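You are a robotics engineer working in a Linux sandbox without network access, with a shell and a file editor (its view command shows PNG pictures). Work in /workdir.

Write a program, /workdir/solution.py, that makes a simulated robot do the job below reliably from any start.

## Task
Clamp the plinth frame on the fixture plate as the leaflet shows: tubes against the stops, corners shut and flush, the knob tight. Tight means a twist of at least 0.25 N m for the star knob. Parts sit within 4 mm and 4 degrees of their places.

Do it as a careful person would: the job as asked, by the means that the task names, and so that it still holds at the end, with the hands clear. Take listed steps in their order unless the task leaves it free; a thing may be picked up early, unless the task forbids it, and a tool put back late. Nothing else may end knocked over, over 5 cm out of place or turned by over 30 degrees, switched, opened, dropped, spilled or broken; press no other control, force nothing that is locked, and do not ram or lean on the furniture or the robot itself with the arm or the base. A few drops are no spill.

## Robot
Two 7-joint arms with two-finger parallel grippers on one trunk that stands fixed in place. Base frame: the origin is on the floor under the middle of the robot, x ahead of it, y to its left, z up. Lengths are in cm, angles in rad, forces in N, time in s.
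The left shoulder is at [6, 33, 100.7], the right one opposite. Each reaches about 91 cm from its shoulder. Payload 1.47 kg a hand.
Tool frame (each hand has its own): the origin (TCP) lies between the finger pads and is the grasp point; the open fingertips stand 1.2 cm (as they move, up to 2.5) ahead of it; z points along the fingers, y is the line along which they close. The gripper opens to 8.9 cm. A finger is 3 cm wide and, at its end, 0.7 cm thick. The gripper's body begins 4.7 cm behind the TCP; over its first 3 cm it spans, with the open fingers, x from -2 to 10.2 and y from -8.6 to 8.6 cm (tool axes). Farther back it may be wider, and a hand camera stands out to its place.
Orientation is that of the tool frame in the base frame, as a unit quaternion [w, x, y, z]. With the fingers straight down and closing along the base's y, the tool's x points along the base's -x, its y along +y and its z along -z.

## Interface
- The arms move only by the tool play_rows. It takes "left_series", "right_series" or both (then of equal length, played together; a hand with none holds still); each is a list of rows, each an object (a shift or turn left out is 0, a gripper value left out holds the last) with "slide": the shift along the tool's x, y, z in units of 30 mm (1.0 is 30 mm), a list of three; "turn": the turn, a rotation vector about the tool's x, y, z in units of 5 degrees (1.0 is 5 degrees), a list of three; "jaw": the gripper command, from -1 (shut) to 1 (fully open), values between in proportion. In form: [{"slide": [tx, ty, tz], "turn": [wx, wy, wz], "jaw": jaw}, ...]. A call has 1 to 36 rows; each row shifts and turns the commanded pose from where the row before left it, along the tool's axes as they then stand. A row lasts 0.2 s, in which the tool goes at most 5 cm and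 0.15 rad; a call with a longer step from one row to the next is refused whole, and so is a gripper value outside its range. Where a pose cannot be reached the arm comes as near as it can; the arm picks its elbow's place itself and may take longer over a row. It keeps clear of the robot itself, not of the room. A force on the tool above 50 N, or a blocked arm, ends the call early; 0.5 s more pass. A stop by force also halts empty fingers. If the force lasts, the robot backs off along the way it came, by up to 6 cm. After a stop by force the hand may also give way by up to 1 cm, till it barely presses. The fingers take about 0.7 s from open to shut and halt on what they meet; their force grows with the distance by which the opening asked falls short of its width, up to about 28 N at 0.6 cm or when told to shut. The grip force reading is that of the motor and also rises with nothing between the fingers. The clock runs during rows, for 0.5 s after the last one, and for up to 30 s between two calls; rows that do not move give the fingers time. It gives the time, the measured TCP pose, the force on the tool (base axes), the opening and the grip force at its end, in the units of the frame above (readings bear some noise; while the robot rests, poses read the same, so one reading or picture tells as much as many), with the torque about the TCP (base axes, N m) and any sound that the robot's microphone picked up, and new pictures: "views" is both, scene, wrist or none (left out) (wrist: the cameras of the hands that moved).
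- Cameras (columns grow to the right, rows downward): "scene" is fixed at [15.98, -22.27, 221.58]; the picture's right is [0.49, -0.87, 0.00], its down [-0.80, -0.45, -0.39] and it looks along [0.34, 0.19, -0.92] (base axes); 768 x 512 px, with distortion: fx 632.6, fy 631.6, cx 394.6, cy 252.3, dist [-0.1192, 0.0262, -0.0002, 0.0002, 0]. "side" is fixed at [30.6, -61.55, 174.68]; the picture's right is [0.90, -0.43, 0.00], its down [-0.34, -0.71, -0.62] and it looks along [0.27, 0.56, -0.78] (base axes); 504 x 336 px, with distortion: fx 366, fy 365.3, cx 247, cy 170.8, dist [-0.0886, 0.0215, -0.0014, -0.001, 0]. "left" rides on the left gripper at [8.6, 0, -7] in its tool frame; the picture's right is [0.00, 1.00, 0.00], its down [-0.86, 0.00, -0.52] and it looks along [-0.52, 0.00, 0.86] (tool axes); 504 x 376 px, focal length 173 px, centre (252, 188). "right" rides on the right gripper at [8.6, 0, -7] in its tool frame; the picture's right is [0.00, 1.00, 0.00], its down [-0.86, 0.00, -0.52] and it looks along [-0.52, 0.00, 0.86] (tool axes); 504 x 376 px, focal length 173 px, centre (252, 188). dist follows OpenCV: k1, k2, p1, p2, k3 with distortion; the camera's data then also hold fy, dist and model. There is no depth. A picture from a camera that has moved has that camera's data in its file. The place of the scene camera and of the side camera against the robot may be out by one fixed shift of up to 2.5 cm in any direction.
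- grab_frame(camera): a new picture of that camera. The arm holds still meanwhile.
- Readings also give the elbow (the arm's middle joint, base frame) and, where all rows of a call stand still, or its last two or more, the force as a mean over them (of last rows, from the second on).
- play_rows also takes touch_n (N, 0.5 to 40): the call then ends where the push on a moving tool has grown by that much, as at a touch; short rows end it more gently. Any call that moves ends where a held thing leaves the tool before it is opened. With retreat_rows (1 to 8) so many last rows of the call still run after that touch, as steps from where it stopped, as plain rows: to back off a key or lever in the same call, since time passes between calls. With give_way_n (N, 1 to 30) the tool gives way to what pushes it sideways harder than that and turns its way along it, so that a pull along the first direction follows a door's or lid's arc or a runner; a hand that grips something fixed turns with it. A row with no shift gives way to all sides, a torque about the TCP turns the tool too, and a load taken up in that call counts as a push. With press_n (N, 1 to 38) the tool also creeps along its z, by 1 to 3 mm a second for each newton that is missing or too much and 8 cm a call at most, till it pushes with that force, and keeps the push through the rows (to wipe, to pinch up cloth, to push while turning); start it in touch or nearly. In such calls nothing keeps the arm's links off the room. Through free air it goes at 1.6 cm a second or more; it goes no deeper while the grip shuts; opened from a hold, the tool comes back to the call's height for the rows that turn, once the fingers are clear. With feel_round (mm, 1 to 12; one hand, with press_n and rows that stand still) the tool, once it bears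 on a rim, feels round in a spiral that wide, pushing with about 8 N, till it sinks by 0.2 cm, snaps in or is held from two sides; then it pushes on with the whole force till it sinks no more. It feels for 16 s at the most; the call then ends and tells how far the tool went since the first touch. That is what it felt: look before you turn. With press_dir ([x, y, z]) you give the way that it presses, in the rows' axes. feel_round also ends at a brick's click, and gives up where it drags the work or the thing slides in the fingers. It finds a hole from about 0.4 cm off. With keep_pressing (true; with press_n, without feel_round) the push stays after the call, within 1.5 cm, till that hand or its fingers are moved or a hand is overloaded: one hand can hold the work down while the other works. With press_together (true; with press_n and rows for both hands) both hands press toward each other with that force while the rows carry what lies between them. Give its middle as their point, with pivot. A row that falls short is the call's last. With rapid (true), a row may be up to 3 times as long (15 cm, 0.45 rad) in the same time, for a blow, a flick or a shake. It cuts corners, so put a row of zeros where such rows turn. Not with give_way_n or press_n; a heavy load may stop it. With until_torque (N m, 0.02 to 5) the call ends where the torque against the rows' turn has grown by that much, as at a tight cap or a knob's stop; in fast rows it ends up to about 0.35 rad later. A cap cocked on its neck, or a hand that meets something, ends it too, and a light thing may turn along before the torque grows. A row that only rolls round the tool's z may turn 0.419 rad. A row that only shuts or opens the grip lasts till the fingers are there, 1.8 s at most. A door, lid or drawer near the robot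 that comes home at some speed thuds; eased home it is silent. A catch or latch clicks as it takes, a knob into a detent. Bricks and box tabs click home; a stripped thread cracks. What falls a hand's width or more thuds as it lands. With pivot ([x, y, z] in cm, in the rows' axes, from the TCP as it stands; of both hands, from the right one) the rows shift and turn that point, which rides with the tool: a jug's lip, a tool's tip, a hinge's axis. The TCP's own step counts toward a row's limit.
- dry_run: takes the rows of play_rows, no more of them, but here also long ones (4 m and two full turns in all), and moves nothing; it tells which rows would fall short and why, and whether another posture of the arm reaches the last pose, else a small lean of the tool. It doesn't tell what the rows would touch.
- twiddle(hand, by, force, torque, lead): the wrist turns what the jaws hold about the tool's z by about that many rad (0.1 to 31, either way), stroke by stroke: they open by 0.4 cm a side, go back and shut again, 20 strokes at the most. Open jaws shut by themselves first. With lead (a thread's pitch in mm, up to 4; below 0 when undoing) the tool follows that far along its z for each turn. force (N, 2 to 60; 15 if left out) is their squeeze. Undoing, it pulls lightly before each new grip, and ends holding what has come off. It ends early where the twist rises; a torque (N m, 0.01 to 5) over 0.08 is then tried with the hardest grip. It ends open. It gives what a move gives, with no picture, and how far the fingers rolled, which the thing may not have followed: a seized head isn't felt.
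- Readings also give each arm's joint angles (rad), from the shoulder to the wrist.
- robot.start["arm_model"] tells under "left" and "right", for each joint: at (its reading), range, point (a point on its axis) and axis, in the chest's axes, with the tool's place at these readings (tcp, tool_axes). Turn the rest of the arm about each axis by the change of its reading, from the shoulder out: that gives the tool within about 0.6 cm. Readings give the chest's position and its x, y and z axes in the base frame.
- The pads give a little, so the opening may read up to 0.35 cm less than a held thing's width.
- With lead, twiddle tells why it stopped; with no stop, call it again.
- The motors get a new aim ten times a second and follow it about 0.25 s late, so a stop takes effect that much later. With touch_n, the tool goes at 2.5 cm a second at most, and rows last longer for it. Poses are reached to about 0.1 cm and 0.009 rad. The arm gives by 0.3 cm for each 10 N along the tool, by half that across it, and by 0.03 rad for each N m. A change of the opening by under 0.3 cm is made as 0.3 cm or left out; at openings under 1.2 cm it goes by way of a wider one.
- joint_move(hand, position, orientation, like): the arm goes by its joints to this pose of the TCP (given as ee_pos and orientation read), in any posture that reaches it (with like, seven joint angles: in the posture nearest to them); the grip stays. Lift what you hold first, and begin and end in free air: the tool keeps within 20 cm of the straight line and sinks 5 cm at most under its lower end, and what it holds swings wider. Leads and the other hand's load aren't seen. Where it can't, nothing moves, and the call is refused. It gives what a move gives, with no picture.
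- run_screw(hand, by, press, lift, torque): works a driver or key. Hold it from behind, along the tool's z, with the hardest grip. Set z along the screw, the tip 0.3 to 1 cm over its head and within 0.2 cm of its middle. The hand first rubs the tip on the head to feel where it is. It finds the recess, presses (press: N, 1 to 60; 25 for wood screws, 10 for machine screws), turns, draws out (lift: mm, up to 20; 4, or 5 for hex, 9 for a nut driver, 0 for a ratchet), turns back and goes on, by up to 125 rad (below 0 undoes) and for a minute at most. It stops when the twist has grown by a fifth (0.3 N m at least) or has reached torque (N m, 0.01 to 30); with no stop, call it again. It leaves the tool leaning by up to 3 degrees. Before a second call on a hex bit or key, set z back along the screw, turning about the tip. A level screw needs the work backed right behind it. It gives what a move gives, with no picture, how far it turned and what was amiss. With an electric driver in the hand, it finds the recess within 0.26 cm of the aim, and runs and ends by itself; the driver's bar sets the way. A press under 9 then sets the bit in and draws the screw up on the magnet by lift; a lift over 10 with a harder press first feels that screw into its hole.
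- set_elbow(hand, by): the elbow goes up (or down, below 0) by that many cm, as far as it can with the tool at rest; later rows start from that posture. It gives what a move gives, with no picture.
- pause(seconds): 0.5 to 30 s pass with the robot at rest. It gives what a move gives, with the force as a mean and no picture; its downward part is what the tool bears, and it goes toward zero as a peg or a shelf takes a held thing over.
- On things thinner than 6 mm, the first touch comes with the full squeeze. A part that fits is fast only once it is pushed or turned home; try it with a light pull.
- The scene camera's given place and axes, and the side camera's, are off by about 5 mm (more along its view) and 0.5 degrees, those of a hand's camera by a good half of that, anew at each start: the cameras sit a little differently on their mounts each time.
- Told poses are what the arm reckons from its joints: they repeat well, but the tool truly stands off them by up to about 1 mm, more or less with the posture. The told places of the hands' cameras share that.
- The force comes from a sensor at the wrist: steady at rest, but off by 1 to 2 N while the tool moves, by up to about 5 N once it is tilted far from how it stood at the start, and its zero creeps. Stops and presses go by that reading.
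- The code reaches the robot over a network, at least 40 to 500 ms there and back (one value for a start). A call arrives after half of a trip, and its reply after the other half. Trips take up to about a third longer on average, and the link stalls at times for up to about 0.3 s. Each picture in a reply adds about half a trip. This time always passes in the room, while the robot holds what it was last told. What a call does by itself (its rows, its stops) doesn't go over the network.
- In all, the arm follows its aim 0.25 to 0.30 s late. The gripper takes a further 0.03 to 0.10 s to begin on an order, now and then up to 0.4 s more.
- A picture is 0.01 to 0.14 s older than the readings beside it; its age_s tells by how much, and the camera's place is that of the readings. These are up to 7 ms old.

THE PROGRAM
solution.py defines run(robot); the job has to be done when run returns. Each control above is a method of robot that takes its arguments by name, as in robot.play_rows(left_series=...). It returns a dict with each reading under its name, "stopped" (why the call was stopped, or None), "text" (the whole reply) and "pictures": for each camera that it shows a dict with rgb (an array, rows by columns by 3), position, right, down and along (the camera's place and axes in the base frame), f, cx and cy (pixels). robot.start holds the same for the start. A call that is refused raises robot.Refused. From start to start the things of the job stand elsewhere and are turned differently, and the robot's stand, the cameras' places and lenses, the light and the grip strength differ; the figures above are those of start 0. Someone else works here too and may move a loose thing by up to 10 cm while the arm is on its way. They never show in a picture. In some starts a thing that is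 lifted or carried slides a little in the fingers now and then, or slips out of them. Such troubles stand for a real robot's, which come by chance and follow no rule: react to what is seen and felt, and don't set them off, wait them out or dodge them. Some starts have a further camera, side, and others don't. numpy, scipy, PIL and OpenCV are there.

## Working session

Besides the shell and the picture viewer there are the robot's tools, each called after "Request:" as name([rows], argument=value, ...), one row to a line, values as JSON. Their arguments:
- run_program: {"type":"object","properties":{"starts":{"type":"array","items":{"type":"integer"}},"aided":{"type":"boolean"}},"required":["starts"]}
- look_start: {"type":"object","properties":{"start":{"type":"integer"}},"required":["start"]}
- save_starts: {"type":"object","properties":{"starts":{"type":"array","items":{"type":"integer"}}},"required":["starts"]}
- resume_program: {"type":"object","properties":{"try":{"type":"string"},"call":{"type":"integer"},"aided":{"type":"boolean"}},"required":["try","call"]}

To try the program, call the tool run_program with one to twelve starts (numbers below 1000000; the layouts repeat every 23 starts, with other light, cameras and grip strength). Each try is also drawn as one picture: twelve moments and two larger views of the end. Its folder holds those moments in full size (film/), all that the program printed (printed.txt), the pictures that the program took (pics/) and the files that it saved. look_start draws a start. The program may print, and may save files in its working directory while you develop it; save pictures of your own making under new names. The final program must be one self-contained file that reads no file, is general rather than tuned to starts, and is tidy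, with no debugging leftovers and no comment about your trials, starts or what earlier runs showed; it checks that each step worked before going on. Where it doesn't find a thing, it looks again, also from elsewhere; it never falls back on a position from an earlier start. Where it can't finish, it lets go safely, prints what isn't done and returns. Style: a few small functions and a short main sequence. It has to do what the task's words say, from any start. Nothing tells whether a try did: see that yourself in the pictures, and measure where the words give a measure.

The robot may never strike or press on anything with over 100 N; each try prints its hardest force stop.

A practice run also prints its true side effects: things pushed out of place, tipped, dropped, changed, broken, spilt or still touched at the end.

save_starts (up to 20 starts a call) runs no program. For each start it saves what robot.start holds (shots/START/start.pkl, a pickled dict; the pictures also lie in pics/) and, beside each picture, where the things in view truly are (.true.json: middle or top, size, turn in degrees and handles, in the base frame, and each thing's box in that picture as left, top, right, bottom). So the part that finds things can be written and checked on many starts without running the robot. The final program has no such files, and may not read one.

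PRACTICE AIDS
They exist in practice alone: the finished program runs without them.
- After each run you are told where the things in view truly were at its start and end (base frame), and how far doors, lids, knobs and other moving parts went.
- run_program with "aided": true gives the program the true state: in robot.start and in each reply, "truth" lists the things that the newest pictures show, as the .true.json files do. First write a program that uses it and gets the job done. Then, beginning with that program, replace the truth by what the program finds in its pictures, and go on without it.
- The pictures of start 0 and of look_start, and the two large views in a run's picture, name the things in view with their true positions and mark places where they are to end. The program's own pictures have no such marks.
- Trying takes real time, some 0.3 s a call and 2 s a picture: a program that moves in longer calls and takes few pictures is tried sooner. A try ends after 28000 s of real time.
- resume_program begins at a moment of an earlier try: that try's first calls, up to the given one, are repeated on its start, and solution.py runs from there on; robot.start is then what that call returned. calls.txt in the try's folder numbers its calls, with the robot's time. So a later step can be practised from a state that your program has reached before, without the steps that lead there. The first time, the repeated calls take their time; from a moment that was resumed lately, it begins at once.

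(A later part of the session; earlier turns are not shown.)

Request:
run_program(starts=[1016,1017,1018,1019,1020,1021,1022], aided=false)

```text
start 1016: the program ran to its end; ended at 1701 s after 587 calls; force stops 0; side effects: none; picture: runs/043_start1016/film.png
truly, at the start (base frame, cm): locating stop middle [69.2, -15.7, 76.9], turned -90.0 degrees; locating stop middle [85.2, -21.7, 76.5], turned -52.0 degrees; locating stop middle [69.2, -21.3, 76.9], turned -90.0 degrees; locating stop middle [73.6, -29.2, 75.2], turned -1.0 degrees; long tube middle [56.0, 28.8, 75.0], turned 171.0 degrees; short tube middle [65.1, 44.7, 75.0], turned 10.0 degrees; short tube middle [84.4, 45.0, 75.0], turned -82.0 degrees; long tube middle [66.6, 37.7, 75.0], turned -3.0 degrees; clamp bar middle [53.1, -16.8, 74.6], turned 151.0 degrees; star knob middle [61.5, -12.8, 75.3], turned 72.0 degrees; ball handle middle [61.5, 52.0, 76.5], turned -90.0 degrees; angle stop middle [68.5, 51.0, 76.5], turned -90.0 degrees; tall stop middle [73.5, 51.0, 77.3], turned -90.0 degrees; push cap middle [55.5, 52.5, 74.8], turned -90.0 degrees; short stop rack middle [71.0, 51.0, 75.0], turned -90.0 degrees; leaflet middle [87.4, 11.0, 87.3], turned -90.0 degrees
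truly, at the end (base frame, cm): locating stop middle [69.0, 18.5, 78.5], turned -63.0 degrees; locating stop middle [64.0, 23.5, 78.5], turned -13.0 degrees; locating stop middle [69.0, 3.5, 78.5], turned -67.0 degrees; locating stop middle [64.0, -1.5, 78.5], turned -176.0 degrees; long tube middle [56.4, 11.1, 79.0], turned 90.0 degrees; short tube middle [61.6, 21.3, 79.0], turned 0.0 degrees; short tube middle [61.6, 0.7, 79.0], turned 0.0 degrees; long tube middle [66.8, 11.1, 79.0], turned -90.0 degrees; clamp bar middle [61.6, 10.9, 80.6], turned 90.0 degrees; star knob middle [61.5, 11.0, 82.5], turned 55.0 degrees; ball handle middle [61.5, 52.0, 76.5], turned -90.0 degrees; push cap middle [55.5, 52.5, 74.8], turned -90.0 degrees; angle stop middle [68.5, 51.0, 76.5], turned -90.0 degrees; tall stop middle [73.5, 51.0, 77.3], turned -90.0 degrees; short stop rack middle [71.0, 51.0, 75.0], turned -90.0 degrees; bending lever middle [60.7, 58.5, 76.2], turned 0.0 degrees
Looking again, since the right hand stopped short (the held thing left the tool).
Looking again, since the right hand stopped short (the held thing left the tool).
Looking again, since the clamp bar did not go home.
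The frame is clamped.

start 1017: the program ran to its end; ended at 1155 s after 439 calls; force stops 0; side effects: none; picture: runs/043_start1017/film.png
truly, at the start (base frame, cm): locating stop middle [69.2, -20.7, 76.9], turned -90.0 degrees; locating stop middle [69.1, -11.4, 76.5], turned -22.0 degrees; locating stop middle [69.2, -26.3, 76.9], turned -90.0 degrees; locating stop middle [82.8, -32.2, 76.5], turned 129.0 degrees; long tube middle [62.8, 24.0, 75.0], turned 6.0 degrees; short tube middle [48.5, 38.6, 75.0], turned -16.0 degrees; short tube middle [90.6, 36.5, 75.0], turned 38.0 degrees; long tube middle [64.4, 31.1, 75.0], turned 4.0 degrees; clamp bar middle [55.1, -25.9, 74.6], turned 25.0 degrees; star knob middle [45.4, -13.8, 75.3], turned 20.0 degrees
truly, at the end (base frame, cm): locating stop middle [69.0, -1.5, 78.5], turned -67.0 degrees; locating stop middle [64.0, -6.5, 78.5], turned -78.0 degrees; locating stop middle [69.0, 13.5, 78.5], turned -67.0 degrees; locating stop middle [64.0, 18.5, 78.5], turned 174.0 degrees; long tube middle [56.4, 6.1, 79.0], turned -90.0 degrees; short tube middle [61.6, 16.3, 79.0], turned 0.0 degrees; short tube middle [61.6, -4.3, 79.0], turned 0.0 degrees; long tube middle [66.8, 5.9, 79.0], turned -90.0 degrees; clamp bar middle [61.6, 5.9, 80.6], turned 90.0 degrees; star knob middle [61.5, 6.0, 82.5], turned 13.0 degrees; ball handle middle [61.5, 47.0, 76.5], turned -90.0 degrees; push cap middle [55.5, 47.5, 74.8], turned -90.0 degrees; angle stop middle [68.5, 46.0, 76.5], turned -90.0 degrees; bending lever middle [60.7, 53.5, 76.2], turned 0.0 degrees; tall stop middle [73.5, 46.0, 77.3], turned -90.0 degrees; short stop rack middle [71.0, 46.0, 75.0], turned -90.0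 degrees
Looking again, since the left hand stopped short (the held thing left the tool).
The frame is clamped.

start 1018: the program ran to its end; ended at 907 s after 348 calls; force stops 0; side effects: none; picture: runs/043_start1018/film.png
truly, at the start (base frame, cm): locating stop middle [69.7, -12.3, 76.5], turned 158.0 degrees; locating stop middle [86.8, -21.5, 76.5], turned -78.0 degrees; locating stop middle [69.2, -26.3, 76.9], turned -90.0 degrees; locating stop middle [81.3, -29.9, 76.5], turned 4.0 degrees; long tube middle [62.3, 26.2, 75.0], turned 5.0 degrees; short tube middle [59.9, 39.2, 75.0], turned 70.0 degrees; short tube middle [89.3, 35.8, 75.0], turned -34.0 degrees; long tube middle [63.9, 31.4, 75.0], turned 3.0 degrees; clamp bar middle [41.2, -19.6, 74.6], turned 62.0 degrees; star knob middle [59.1, -10.7, 75.3], turned -160.0 degrees; push cap middle [55.5, 47.5, 74.8], turned -90.0 degrees
truly, at the end (base frame, cm): locating stop middle [64.0, 18.5, 78.5], turned 140.0 degrees; locating stop middle [64.0, -6.5, 78.5], turned -82.0 degrees; locating stop middle [69.0, -1.5, 78.5], turned -59.0 degrees; locating stop middle [69.0, 13.5, 78.5], turned 37.0 degrees; long tube middle [56.4, 6.0, 79.0], turned -90.0 degrees; short tube middle [61.6, 16.3, 79.0], turned 0.0 degrees; short tube middle [61.6, -4.3, 79.0], turned 0.0 degrees; long tube middle [66.8, 6.0, 79.0], turned -90.0 degrees; clamp bar middle [61.5, 5.9, 80.6], turned 90.0 degrees; star knob middle [61.5, 6.0, 82.5], turned 121.0 degrees; ball handle middle [61.5, 47.0, 76.5], turned -90.0 degrees; angle stop middle [68.5, 46.0, 76.5], turned -90.0 degrees; bending lever middle [60.7, 53.5, 76.2], turned 0.0 degrees; tall stop middle [73.5, 46.0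, 77.3], turned -90.0 degrees; short stop rack middle [71.0, 46.0, 75.0], turned -90.0 degrees; square stop rack middle [72.0, -23.6, 75.2], turned -89.0 degrees
The frame is clamped.

start 1019: the program ran to its end; ended at 1461 s after 621 calls; force stops 0; side effects: none; picture: runs/043_start1019/film.png
truly, at the start (base frame, cm): locating stop middle [66.0, -12.9, 76.9], turned -77.0 degrees; locating stop middle [71.5, -11.6, 76.9], turned -77.0 degrees; locating stop middle [67.9, -25.6, 76.5], turned -105.0 degrees; locating stop middle [91.0, -23.2, 76.5], turned 80.0 degrees; long tube middle [57.6, 25.7, 75.0], turned -7.0 degrees; short tube middle [48.5, 39.2, 75.0], turned 164.0 degrees; short tube middle [81.7, 38.5, 75.0], turned -142.0 degrees; long tube middle [67.2, 32.0, 75.0], turned 1.0 degrees; clamp bar middle [44.6, -13.2, 74.6], turned 42.0 degrees; star knob middle [55.1, -20.4, 75.3], turned 126.0 degrees; square stop rack middle [69.4, -15.0, 75.2], turned -77.0 degrees
truly, at the end (base frame, cm): locating stop middle [69.0, 13.5, 78.5], turned -31.0 degrees; locating stop middle [64.0, 18.5, 78.5], turned -134.0 degrees; locating stop middle [69.0, -1.5, 78.5], turned -85.0 degrees; locating stop middle [64.0, -6.5, 78.5], turned 87.0 degrees; long tube middle [66.8, 5.9, 79.0], turned -90.0 degrees; short tube middle [61.6, 16.3, 79.0], turned 180.0 degrees; short tube middle [61.6, -4.3, 79.0], turned 180.0 degrees; long tube middle [56.5, 6.0, 79.0], turned -90.0 degrees; clamp bar middle [61.5, 5.9, 80.6], turned 90.0 degrees; star knob middle [61.5, 6.0, 82.5], turned 121.0 degrees; ball handle middle [61.5, 47.0, 76.5], turned -90.0 degrees; push cap middle [55.5, 47.5, 74.8], turned -90.0 degrees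; angle stop middle [68.5, 46.0, 76.5], turned -90.0 degrees; bending lever middle [60.7, 53.5, 76.2], turned 0.0 degrees; tall stop middle [73.5, 46.0, 77.3], turned -90.0 degrees; short stop rack middle [71.0, 46.0, 75.0], turned -90.0 degrees
Looking again, since the right hand stopped short (the held thing left the tool).
Looking again, since the right hand stopped short (the held thing left the tool).
Looking again, since the star knob is no longer where it was.
The frame is clamped.

start 1020: the program ran to its end; ended at 1025 s after 408 calls; force stops 0; side effects: none; picture: runs/043_start1020/film.png
truly, at the start (base frame, cm): locating stop middle [69.2, -20.7, 76.9], turned -90.0 degrees; locating stop middle [70.3, -14.7, 76.5], turned -166.0 degrees; locating stop middle [77.8, -31.6, 76.5], turned -1.0 degrees; locating stop middle [81.8, -26.8, 76.5], turned 65.0 degrees; long tube middle [53.5, 24.3, 75.0], turned -171.0 degrees; short tube middle [60.5, 40.5, 75.0], turned -2.0 degrees; short tube middle [84.7, 37.7, 75.0], turned 125.0 degrees; long tube middle [58.2, 31.9, 75.0], turned 6.0 degrees; clamp bar middle [59.6, -13.4, 74.6], turned 134.0 degrees; star knob middle [45.3, -18.0, 75.3], turned 3.0 degrees; square stop rack middle [72.0, -23.5, 75.2], turned -90.0 degrees; push cap middle [55.5, 47.5, 74.8], turned -90.0 degrees; ball handle middle [61.5, 47.0, 76.5], turned -90.0 degrees; angle stop middle [68.5, 46.0, 76.5], turned -90.0 degrees; tall stop middle [73.5, 46.0, 77.3], turned -90.0 degrees; short stop rack middle [71.0, 46.0, 75.0], turned -90.0 degrees
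truly, at the end (base frame, cm): locating stop middle [69.0, -1.5, 78.5], turned -72.0 degrees; locating stop middle [64.0, 18.5, 78.5], turned -108.0 degrees; locating stop middle [64.0, -6.5, 78.5], turned 0.0 degrees; locating stop middle [69.0, 13.5, 78.5], turned 85.0 degrees; long tube middle [56.5, 6.0, 79.0], turned 90.0 degrees; short tube middle [61.6, 16.3, 79.0], turned 0.0 degrees; short tube middle [61.6, -4.3, 79.0], turned 180.0 degrees; long tube middle [66.8, 6.0, 79.0], turned -90.0 degrees; clamp bar middle [61.6, 5.9, 80.6], turned 90.0 degrees; star knob middle [61.5, 6.0, 82.5], turned 4.0 degrees; ball handle middle [61.5, 47.0, 76.5], turned -90.0 degrees; push cap middle [55.5, 47.5, 74.8], turned -90.0 degrees; angle stop middle [68.5, 46.0, 76.5], turned -90.0 degrees; bending lever middle [60.7, 53.5, 76.2], turned 0.0 degrees; tall stop middle [73.5, 46.0, 77.3], turned -90.0 degrees; short stop rack middle [71.0, 46.0, 75.0], turned -90.0 degrees
Looking again, since the short tube is no longer where it was.
The frame is clamped.

start 1021: the program ran to its end; ended at 893 s after 305 calls; force stops 0; side effects: none; picture: runs/043_start1021/film.png
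truly, at the start (base frame, cm): locating stop middle [67.4, -22.7, 76.9], turned -76.0 degrees; locating stop middle [73.3, -11.9, 76.5], turned -13.0 degrees; locating stop middle [68.8, -28.1, 76.9], turned -76.0 degrees; locating stop middle [90.4, -19.3, 76.5], turned 177.0 degrees; long tube middle [62.2, 24.3, 75.0], turned 5.0 degrees; short tube middle [57.5, 38.2, 75.0], turned 91.0 degrees; short tube middle [92.9, 32.6, 75.0], turned -35.0 degrees; long tube middle [59.2, 31.1, 75.0], turned -2.0 degrees; clamp bar middle [53.1, -12.7, 74.6], turned 74.0 degrees; star knob middle [53.8, -24.7, 75.3], turned 18.0 degrees
truly, at the end (base frame, cm): locating stop middle [69.0, -1.5, 78.5], turned -57.0 degrees; locating stop middle [64.0, 18.5, 78.5], turned 75.0 degrees; locating stop middle [69.0, 13.5, 78.5], turned -45.0 degrees; locating stop middle [64.0, -6.5, 78.5], turned 168.0 degrees; long tube middle [56.4, 5.9, 79.0], turned -90.0 degrees; short tube middle [61.6, 16.3, 79.0], turned 0.0 degrees; short tube middle [61.6, -4.3, 79.0], turned 0.0 degrees; long tube middle [66.8, 6.1, 79.0], turned 90.0 degrees; clamp bar middle [61.5, 5.9, 80.6], turned 90.0 degrees; star knob middle [61.5, 6.0, 82.5], turned 0.0 degrees; ball handle middle [61.5, 47.0, 76.5], turned -90.0 degrees; push cap middle [55.5, 47.5, 74.8], turned -90.0 degrees; angle stop middle [68.5, 46.0, 76.5], turned -90.0 degrees; bending lever middle [60.7, 53.5, 76.2], turned 0.0 degrees; tall stop middle [73.5, 46.0, 77.3], turned -90.0 degrees; short stop rack middle [71.0, 46.0, 75.0], turned -90.0 degrees
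The frame is clamped.

start 1022: the program ran to its end; ended at 1057 s after 375 calls; force stops 0; side effects: none; picture: runs/043_start1022/film.png
truly, at the start (base frame, cm): locating stop middle [72.4, -11.4, 76.5], turned 7.0 degrees; locating stop middle [83.9, -19.1, 76.5], turned 21.0 degrees; locating stop middle [62.7, -26.2, 76.5], turned -106.0 degrees; locating stop middle [76.7, -34.2, 75.2], turned 180.0 degrees; long tube middle [47.5, 25.2, 75.0], turned -177.0 degrees; short tube middle [44.7, 40.1, 75.0], turned 9.0 degrees; short tube middle [76.9, 40.6, 75.0], turned -4.0 degrees; long tube middle [65.9, 32.4, 75.0], turned 5.0 degrees; clamp bar middle [58.2, -13.4, 74.6], turned -64.0 degrees; star knob middle [45.7, -13.0, 75.3], turned -169.0 degrees; push cap middle [55.5, 47.5, 74.8], turned -90.0 degrees; ball handle middle [61.5, 47.0, 76.5], turned -90.0 degrees; angle stop middle [68.5, 46.0, 76.5], turned -90.0 degrees
truly, at the end (base frame, cm): locating stop middle [69.0, 13.5, 78.5], turned -50.0 degrees; locating stop middle [64.0, 18.5, 78.5], turned 30.0 degrees; locating stop middle [69.0, -1.5, 78.5], turned -83.0 degrees; locating stop middle [64.0, -6.5, 78.5], turned 169.0 degrees; long tube middle [56.4, 6.0, 79.0], turned 90.0 degrees; short tube middle [61.6, 16.3, 79.0], turned 0.0 degrees; short tube middle [61.6, -4.3, 79.0], turned 0.0 degrees; long tube middle [66.8, 6.0, 79.0], turned -90.0 degrees; clamp bar middle [61.6, 5.9, 80.6], turned -90.0 degrees; star knob middle [61.5, 6.0, 82.5], turned -178.0 degrees; ball handle middle [61.5, 47.0, 76.5], turned -90.0 degrees; push cap middle [55.5, 47.5, 74.8], turned -90.0 degrees; angle stop middle [68.5, 46.0, 76.5], turned -90.0 degrees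; bending lever middle [60.7, 53.5, 76.2], turned 0.0 degrees; tall stop middle [73.5, 46.0, 77.3], turned -90.0 degrees; short stop rack middle [71.0, 46.0, 75.0], turned -90.0 degrees
The frame is clamped.
```

```bash
cd /workdir; md5sum solution.py final_v2.py; for d in runs/042_* runs/043_*; do echo "$d: $(grep -c 'left the tool' $d/printed.txt) slips, $(grep -c 'no longer' $d/printed.txt) moved, $(grep -c 'did not go' $d/printed.txt) missed, $(grep -c twiddle $d/calls.txt) twiddles, $(tail -1 $d/printed.txt)"; done; ls runs/043_start1016
```

```text
f794b85bcb16dd52e089540461d08b35  solution.py
f794b85bcb16dd52e089540461d08b35  final_v2.py
runs/042_start1008: 1 slips, 1 moved, 0 missed, 3 twiddles, The frame is clamped.
runs/042_start1009: 0 slips, 0 moved, 0 missed, 3 twiddles, The frame is clamped.
runs/042_start1010: 0 slips, 0 moved, 0 missed, 3 twiddles, The frame is clamped.
runs/042_start1011: 0 slips, 1 moved, 0 missed, 3 twiddles, The frame is clamped.
runs/042_start1012: 0 slips, 0 moved, 0 missed, 3 twiddles, The frame is clamped.
runs/042_start1013: 0 slips, 1 moved, 0 missed, 3 twiddles, The frame is clamped.
runs/042_start1014: 0 slips, 0 moved, 0 missed, 3 twiddles, The frame is clamped.
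runs/042_start1015: 0 slips, 0 moved, 0 missed, 3 twiddles, The frame is clamped.
runs/043_start1016: 2 slips, 0 moved, 1 missed, 4 twiddles, The frame is clamped.
runs/043_start1017: 1 slips, 0 moved, 0 missed, 3 twiddles, The frame is clamped.
runs/043_start1018: 0 slips, 0 moved, 0 missed, 3 twiddles, The frame is clamped.
runs/043_start1019: 2 slips, 1 moved, 0 missed, 3 twiddles, The frame is clamped.
runs/043_start1020: 0 slips, 1 moved, 0 missed, 3 twiddles, The frame is clamped.
runs/043_start1021: 0 slips, 0 moved, 0 missed, 3 twiddles, The frame is clamped.
runs/043_start1022: 0 slips, 0 moved, 0 missed, 3 twiddles, The frame is clamped.
calls.txt
film
film.png
pics
printed.txt
solution.py
```

View /workdir/runs/043_start1016/film.png

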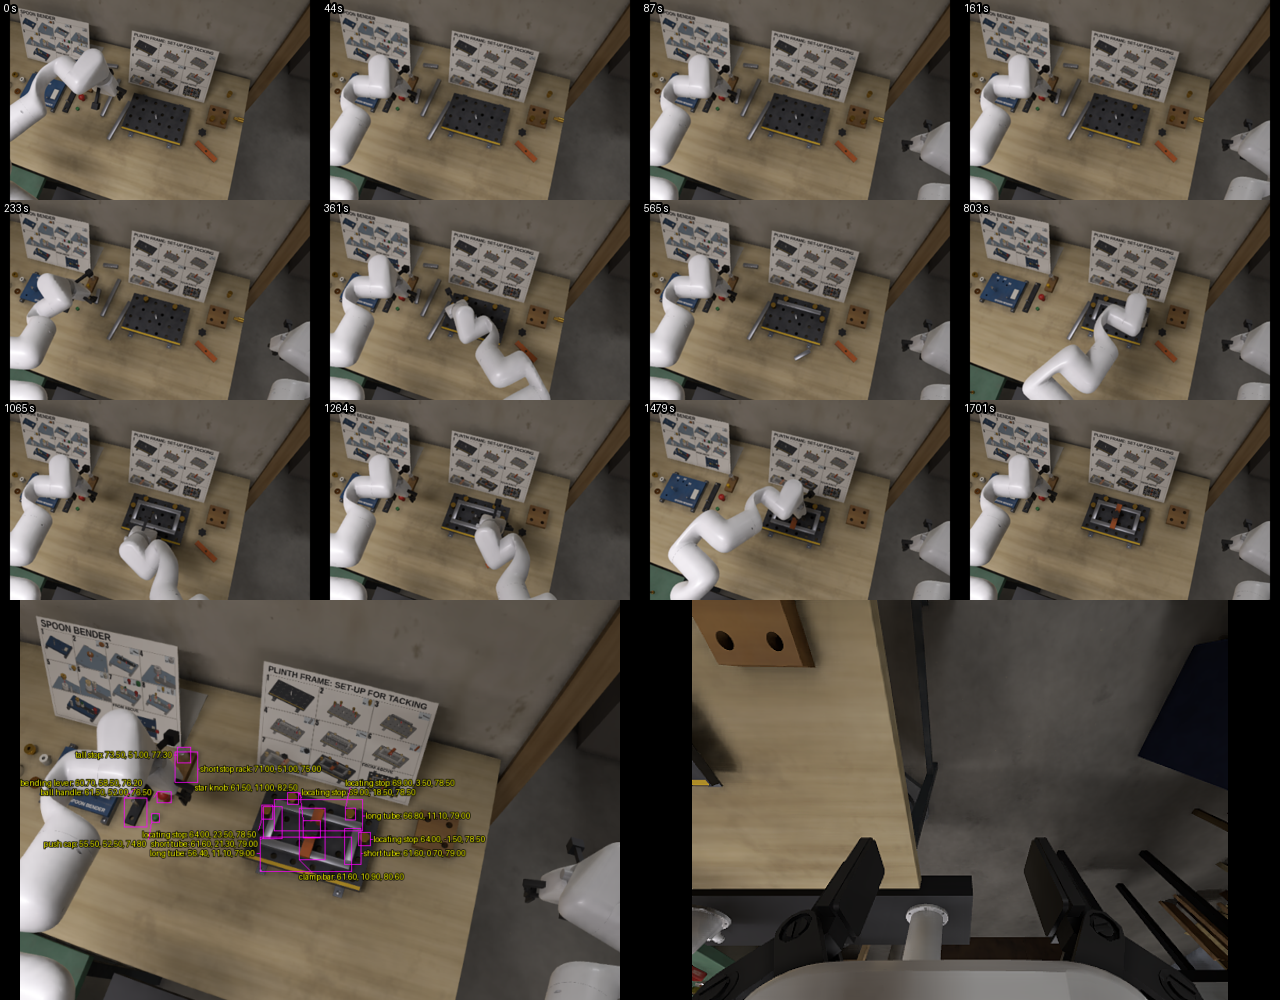

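View /workdir/runs/043_start1019/film.png

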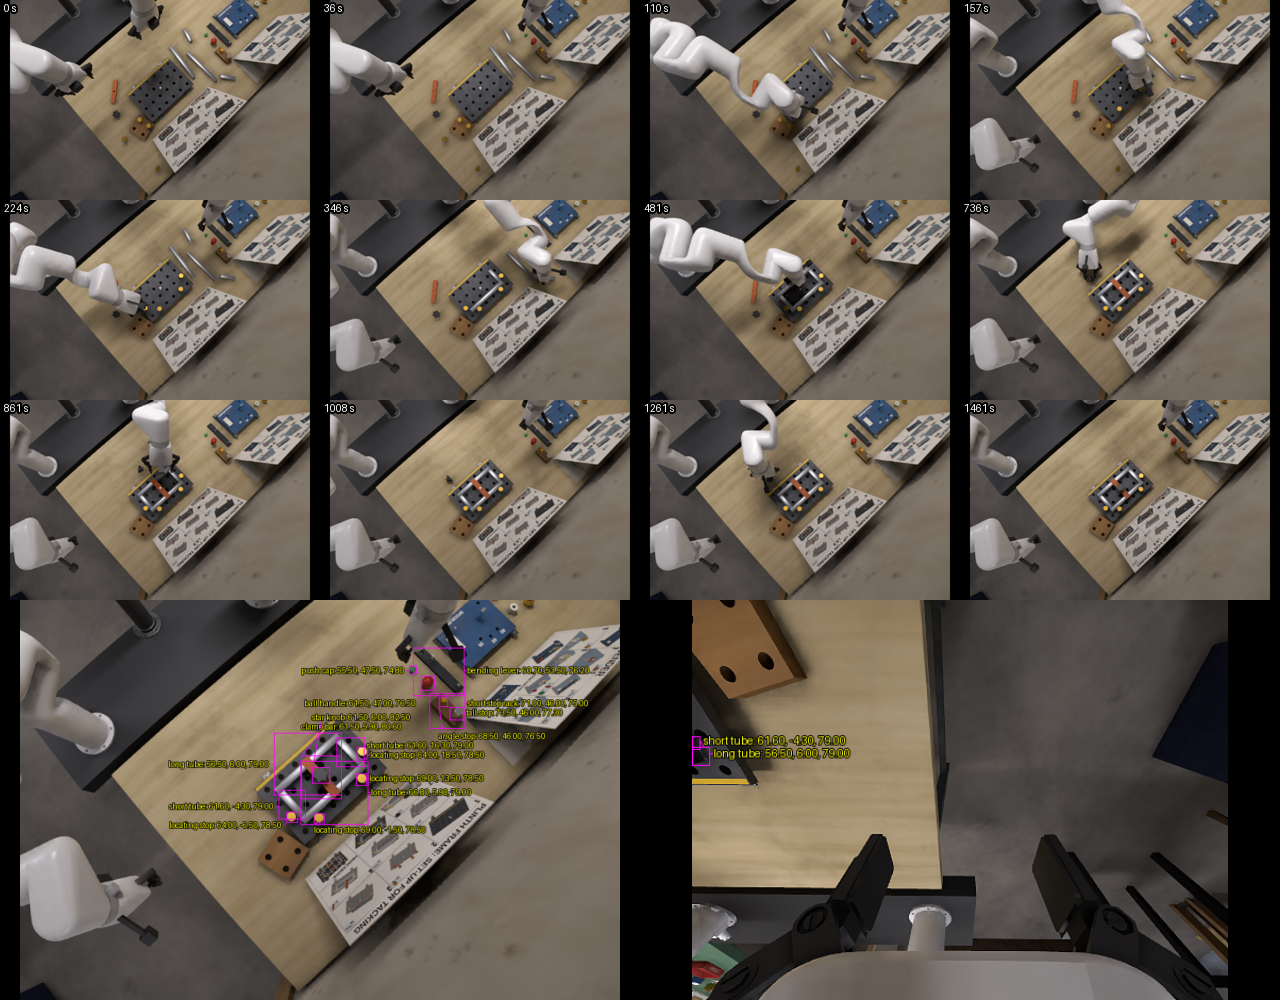

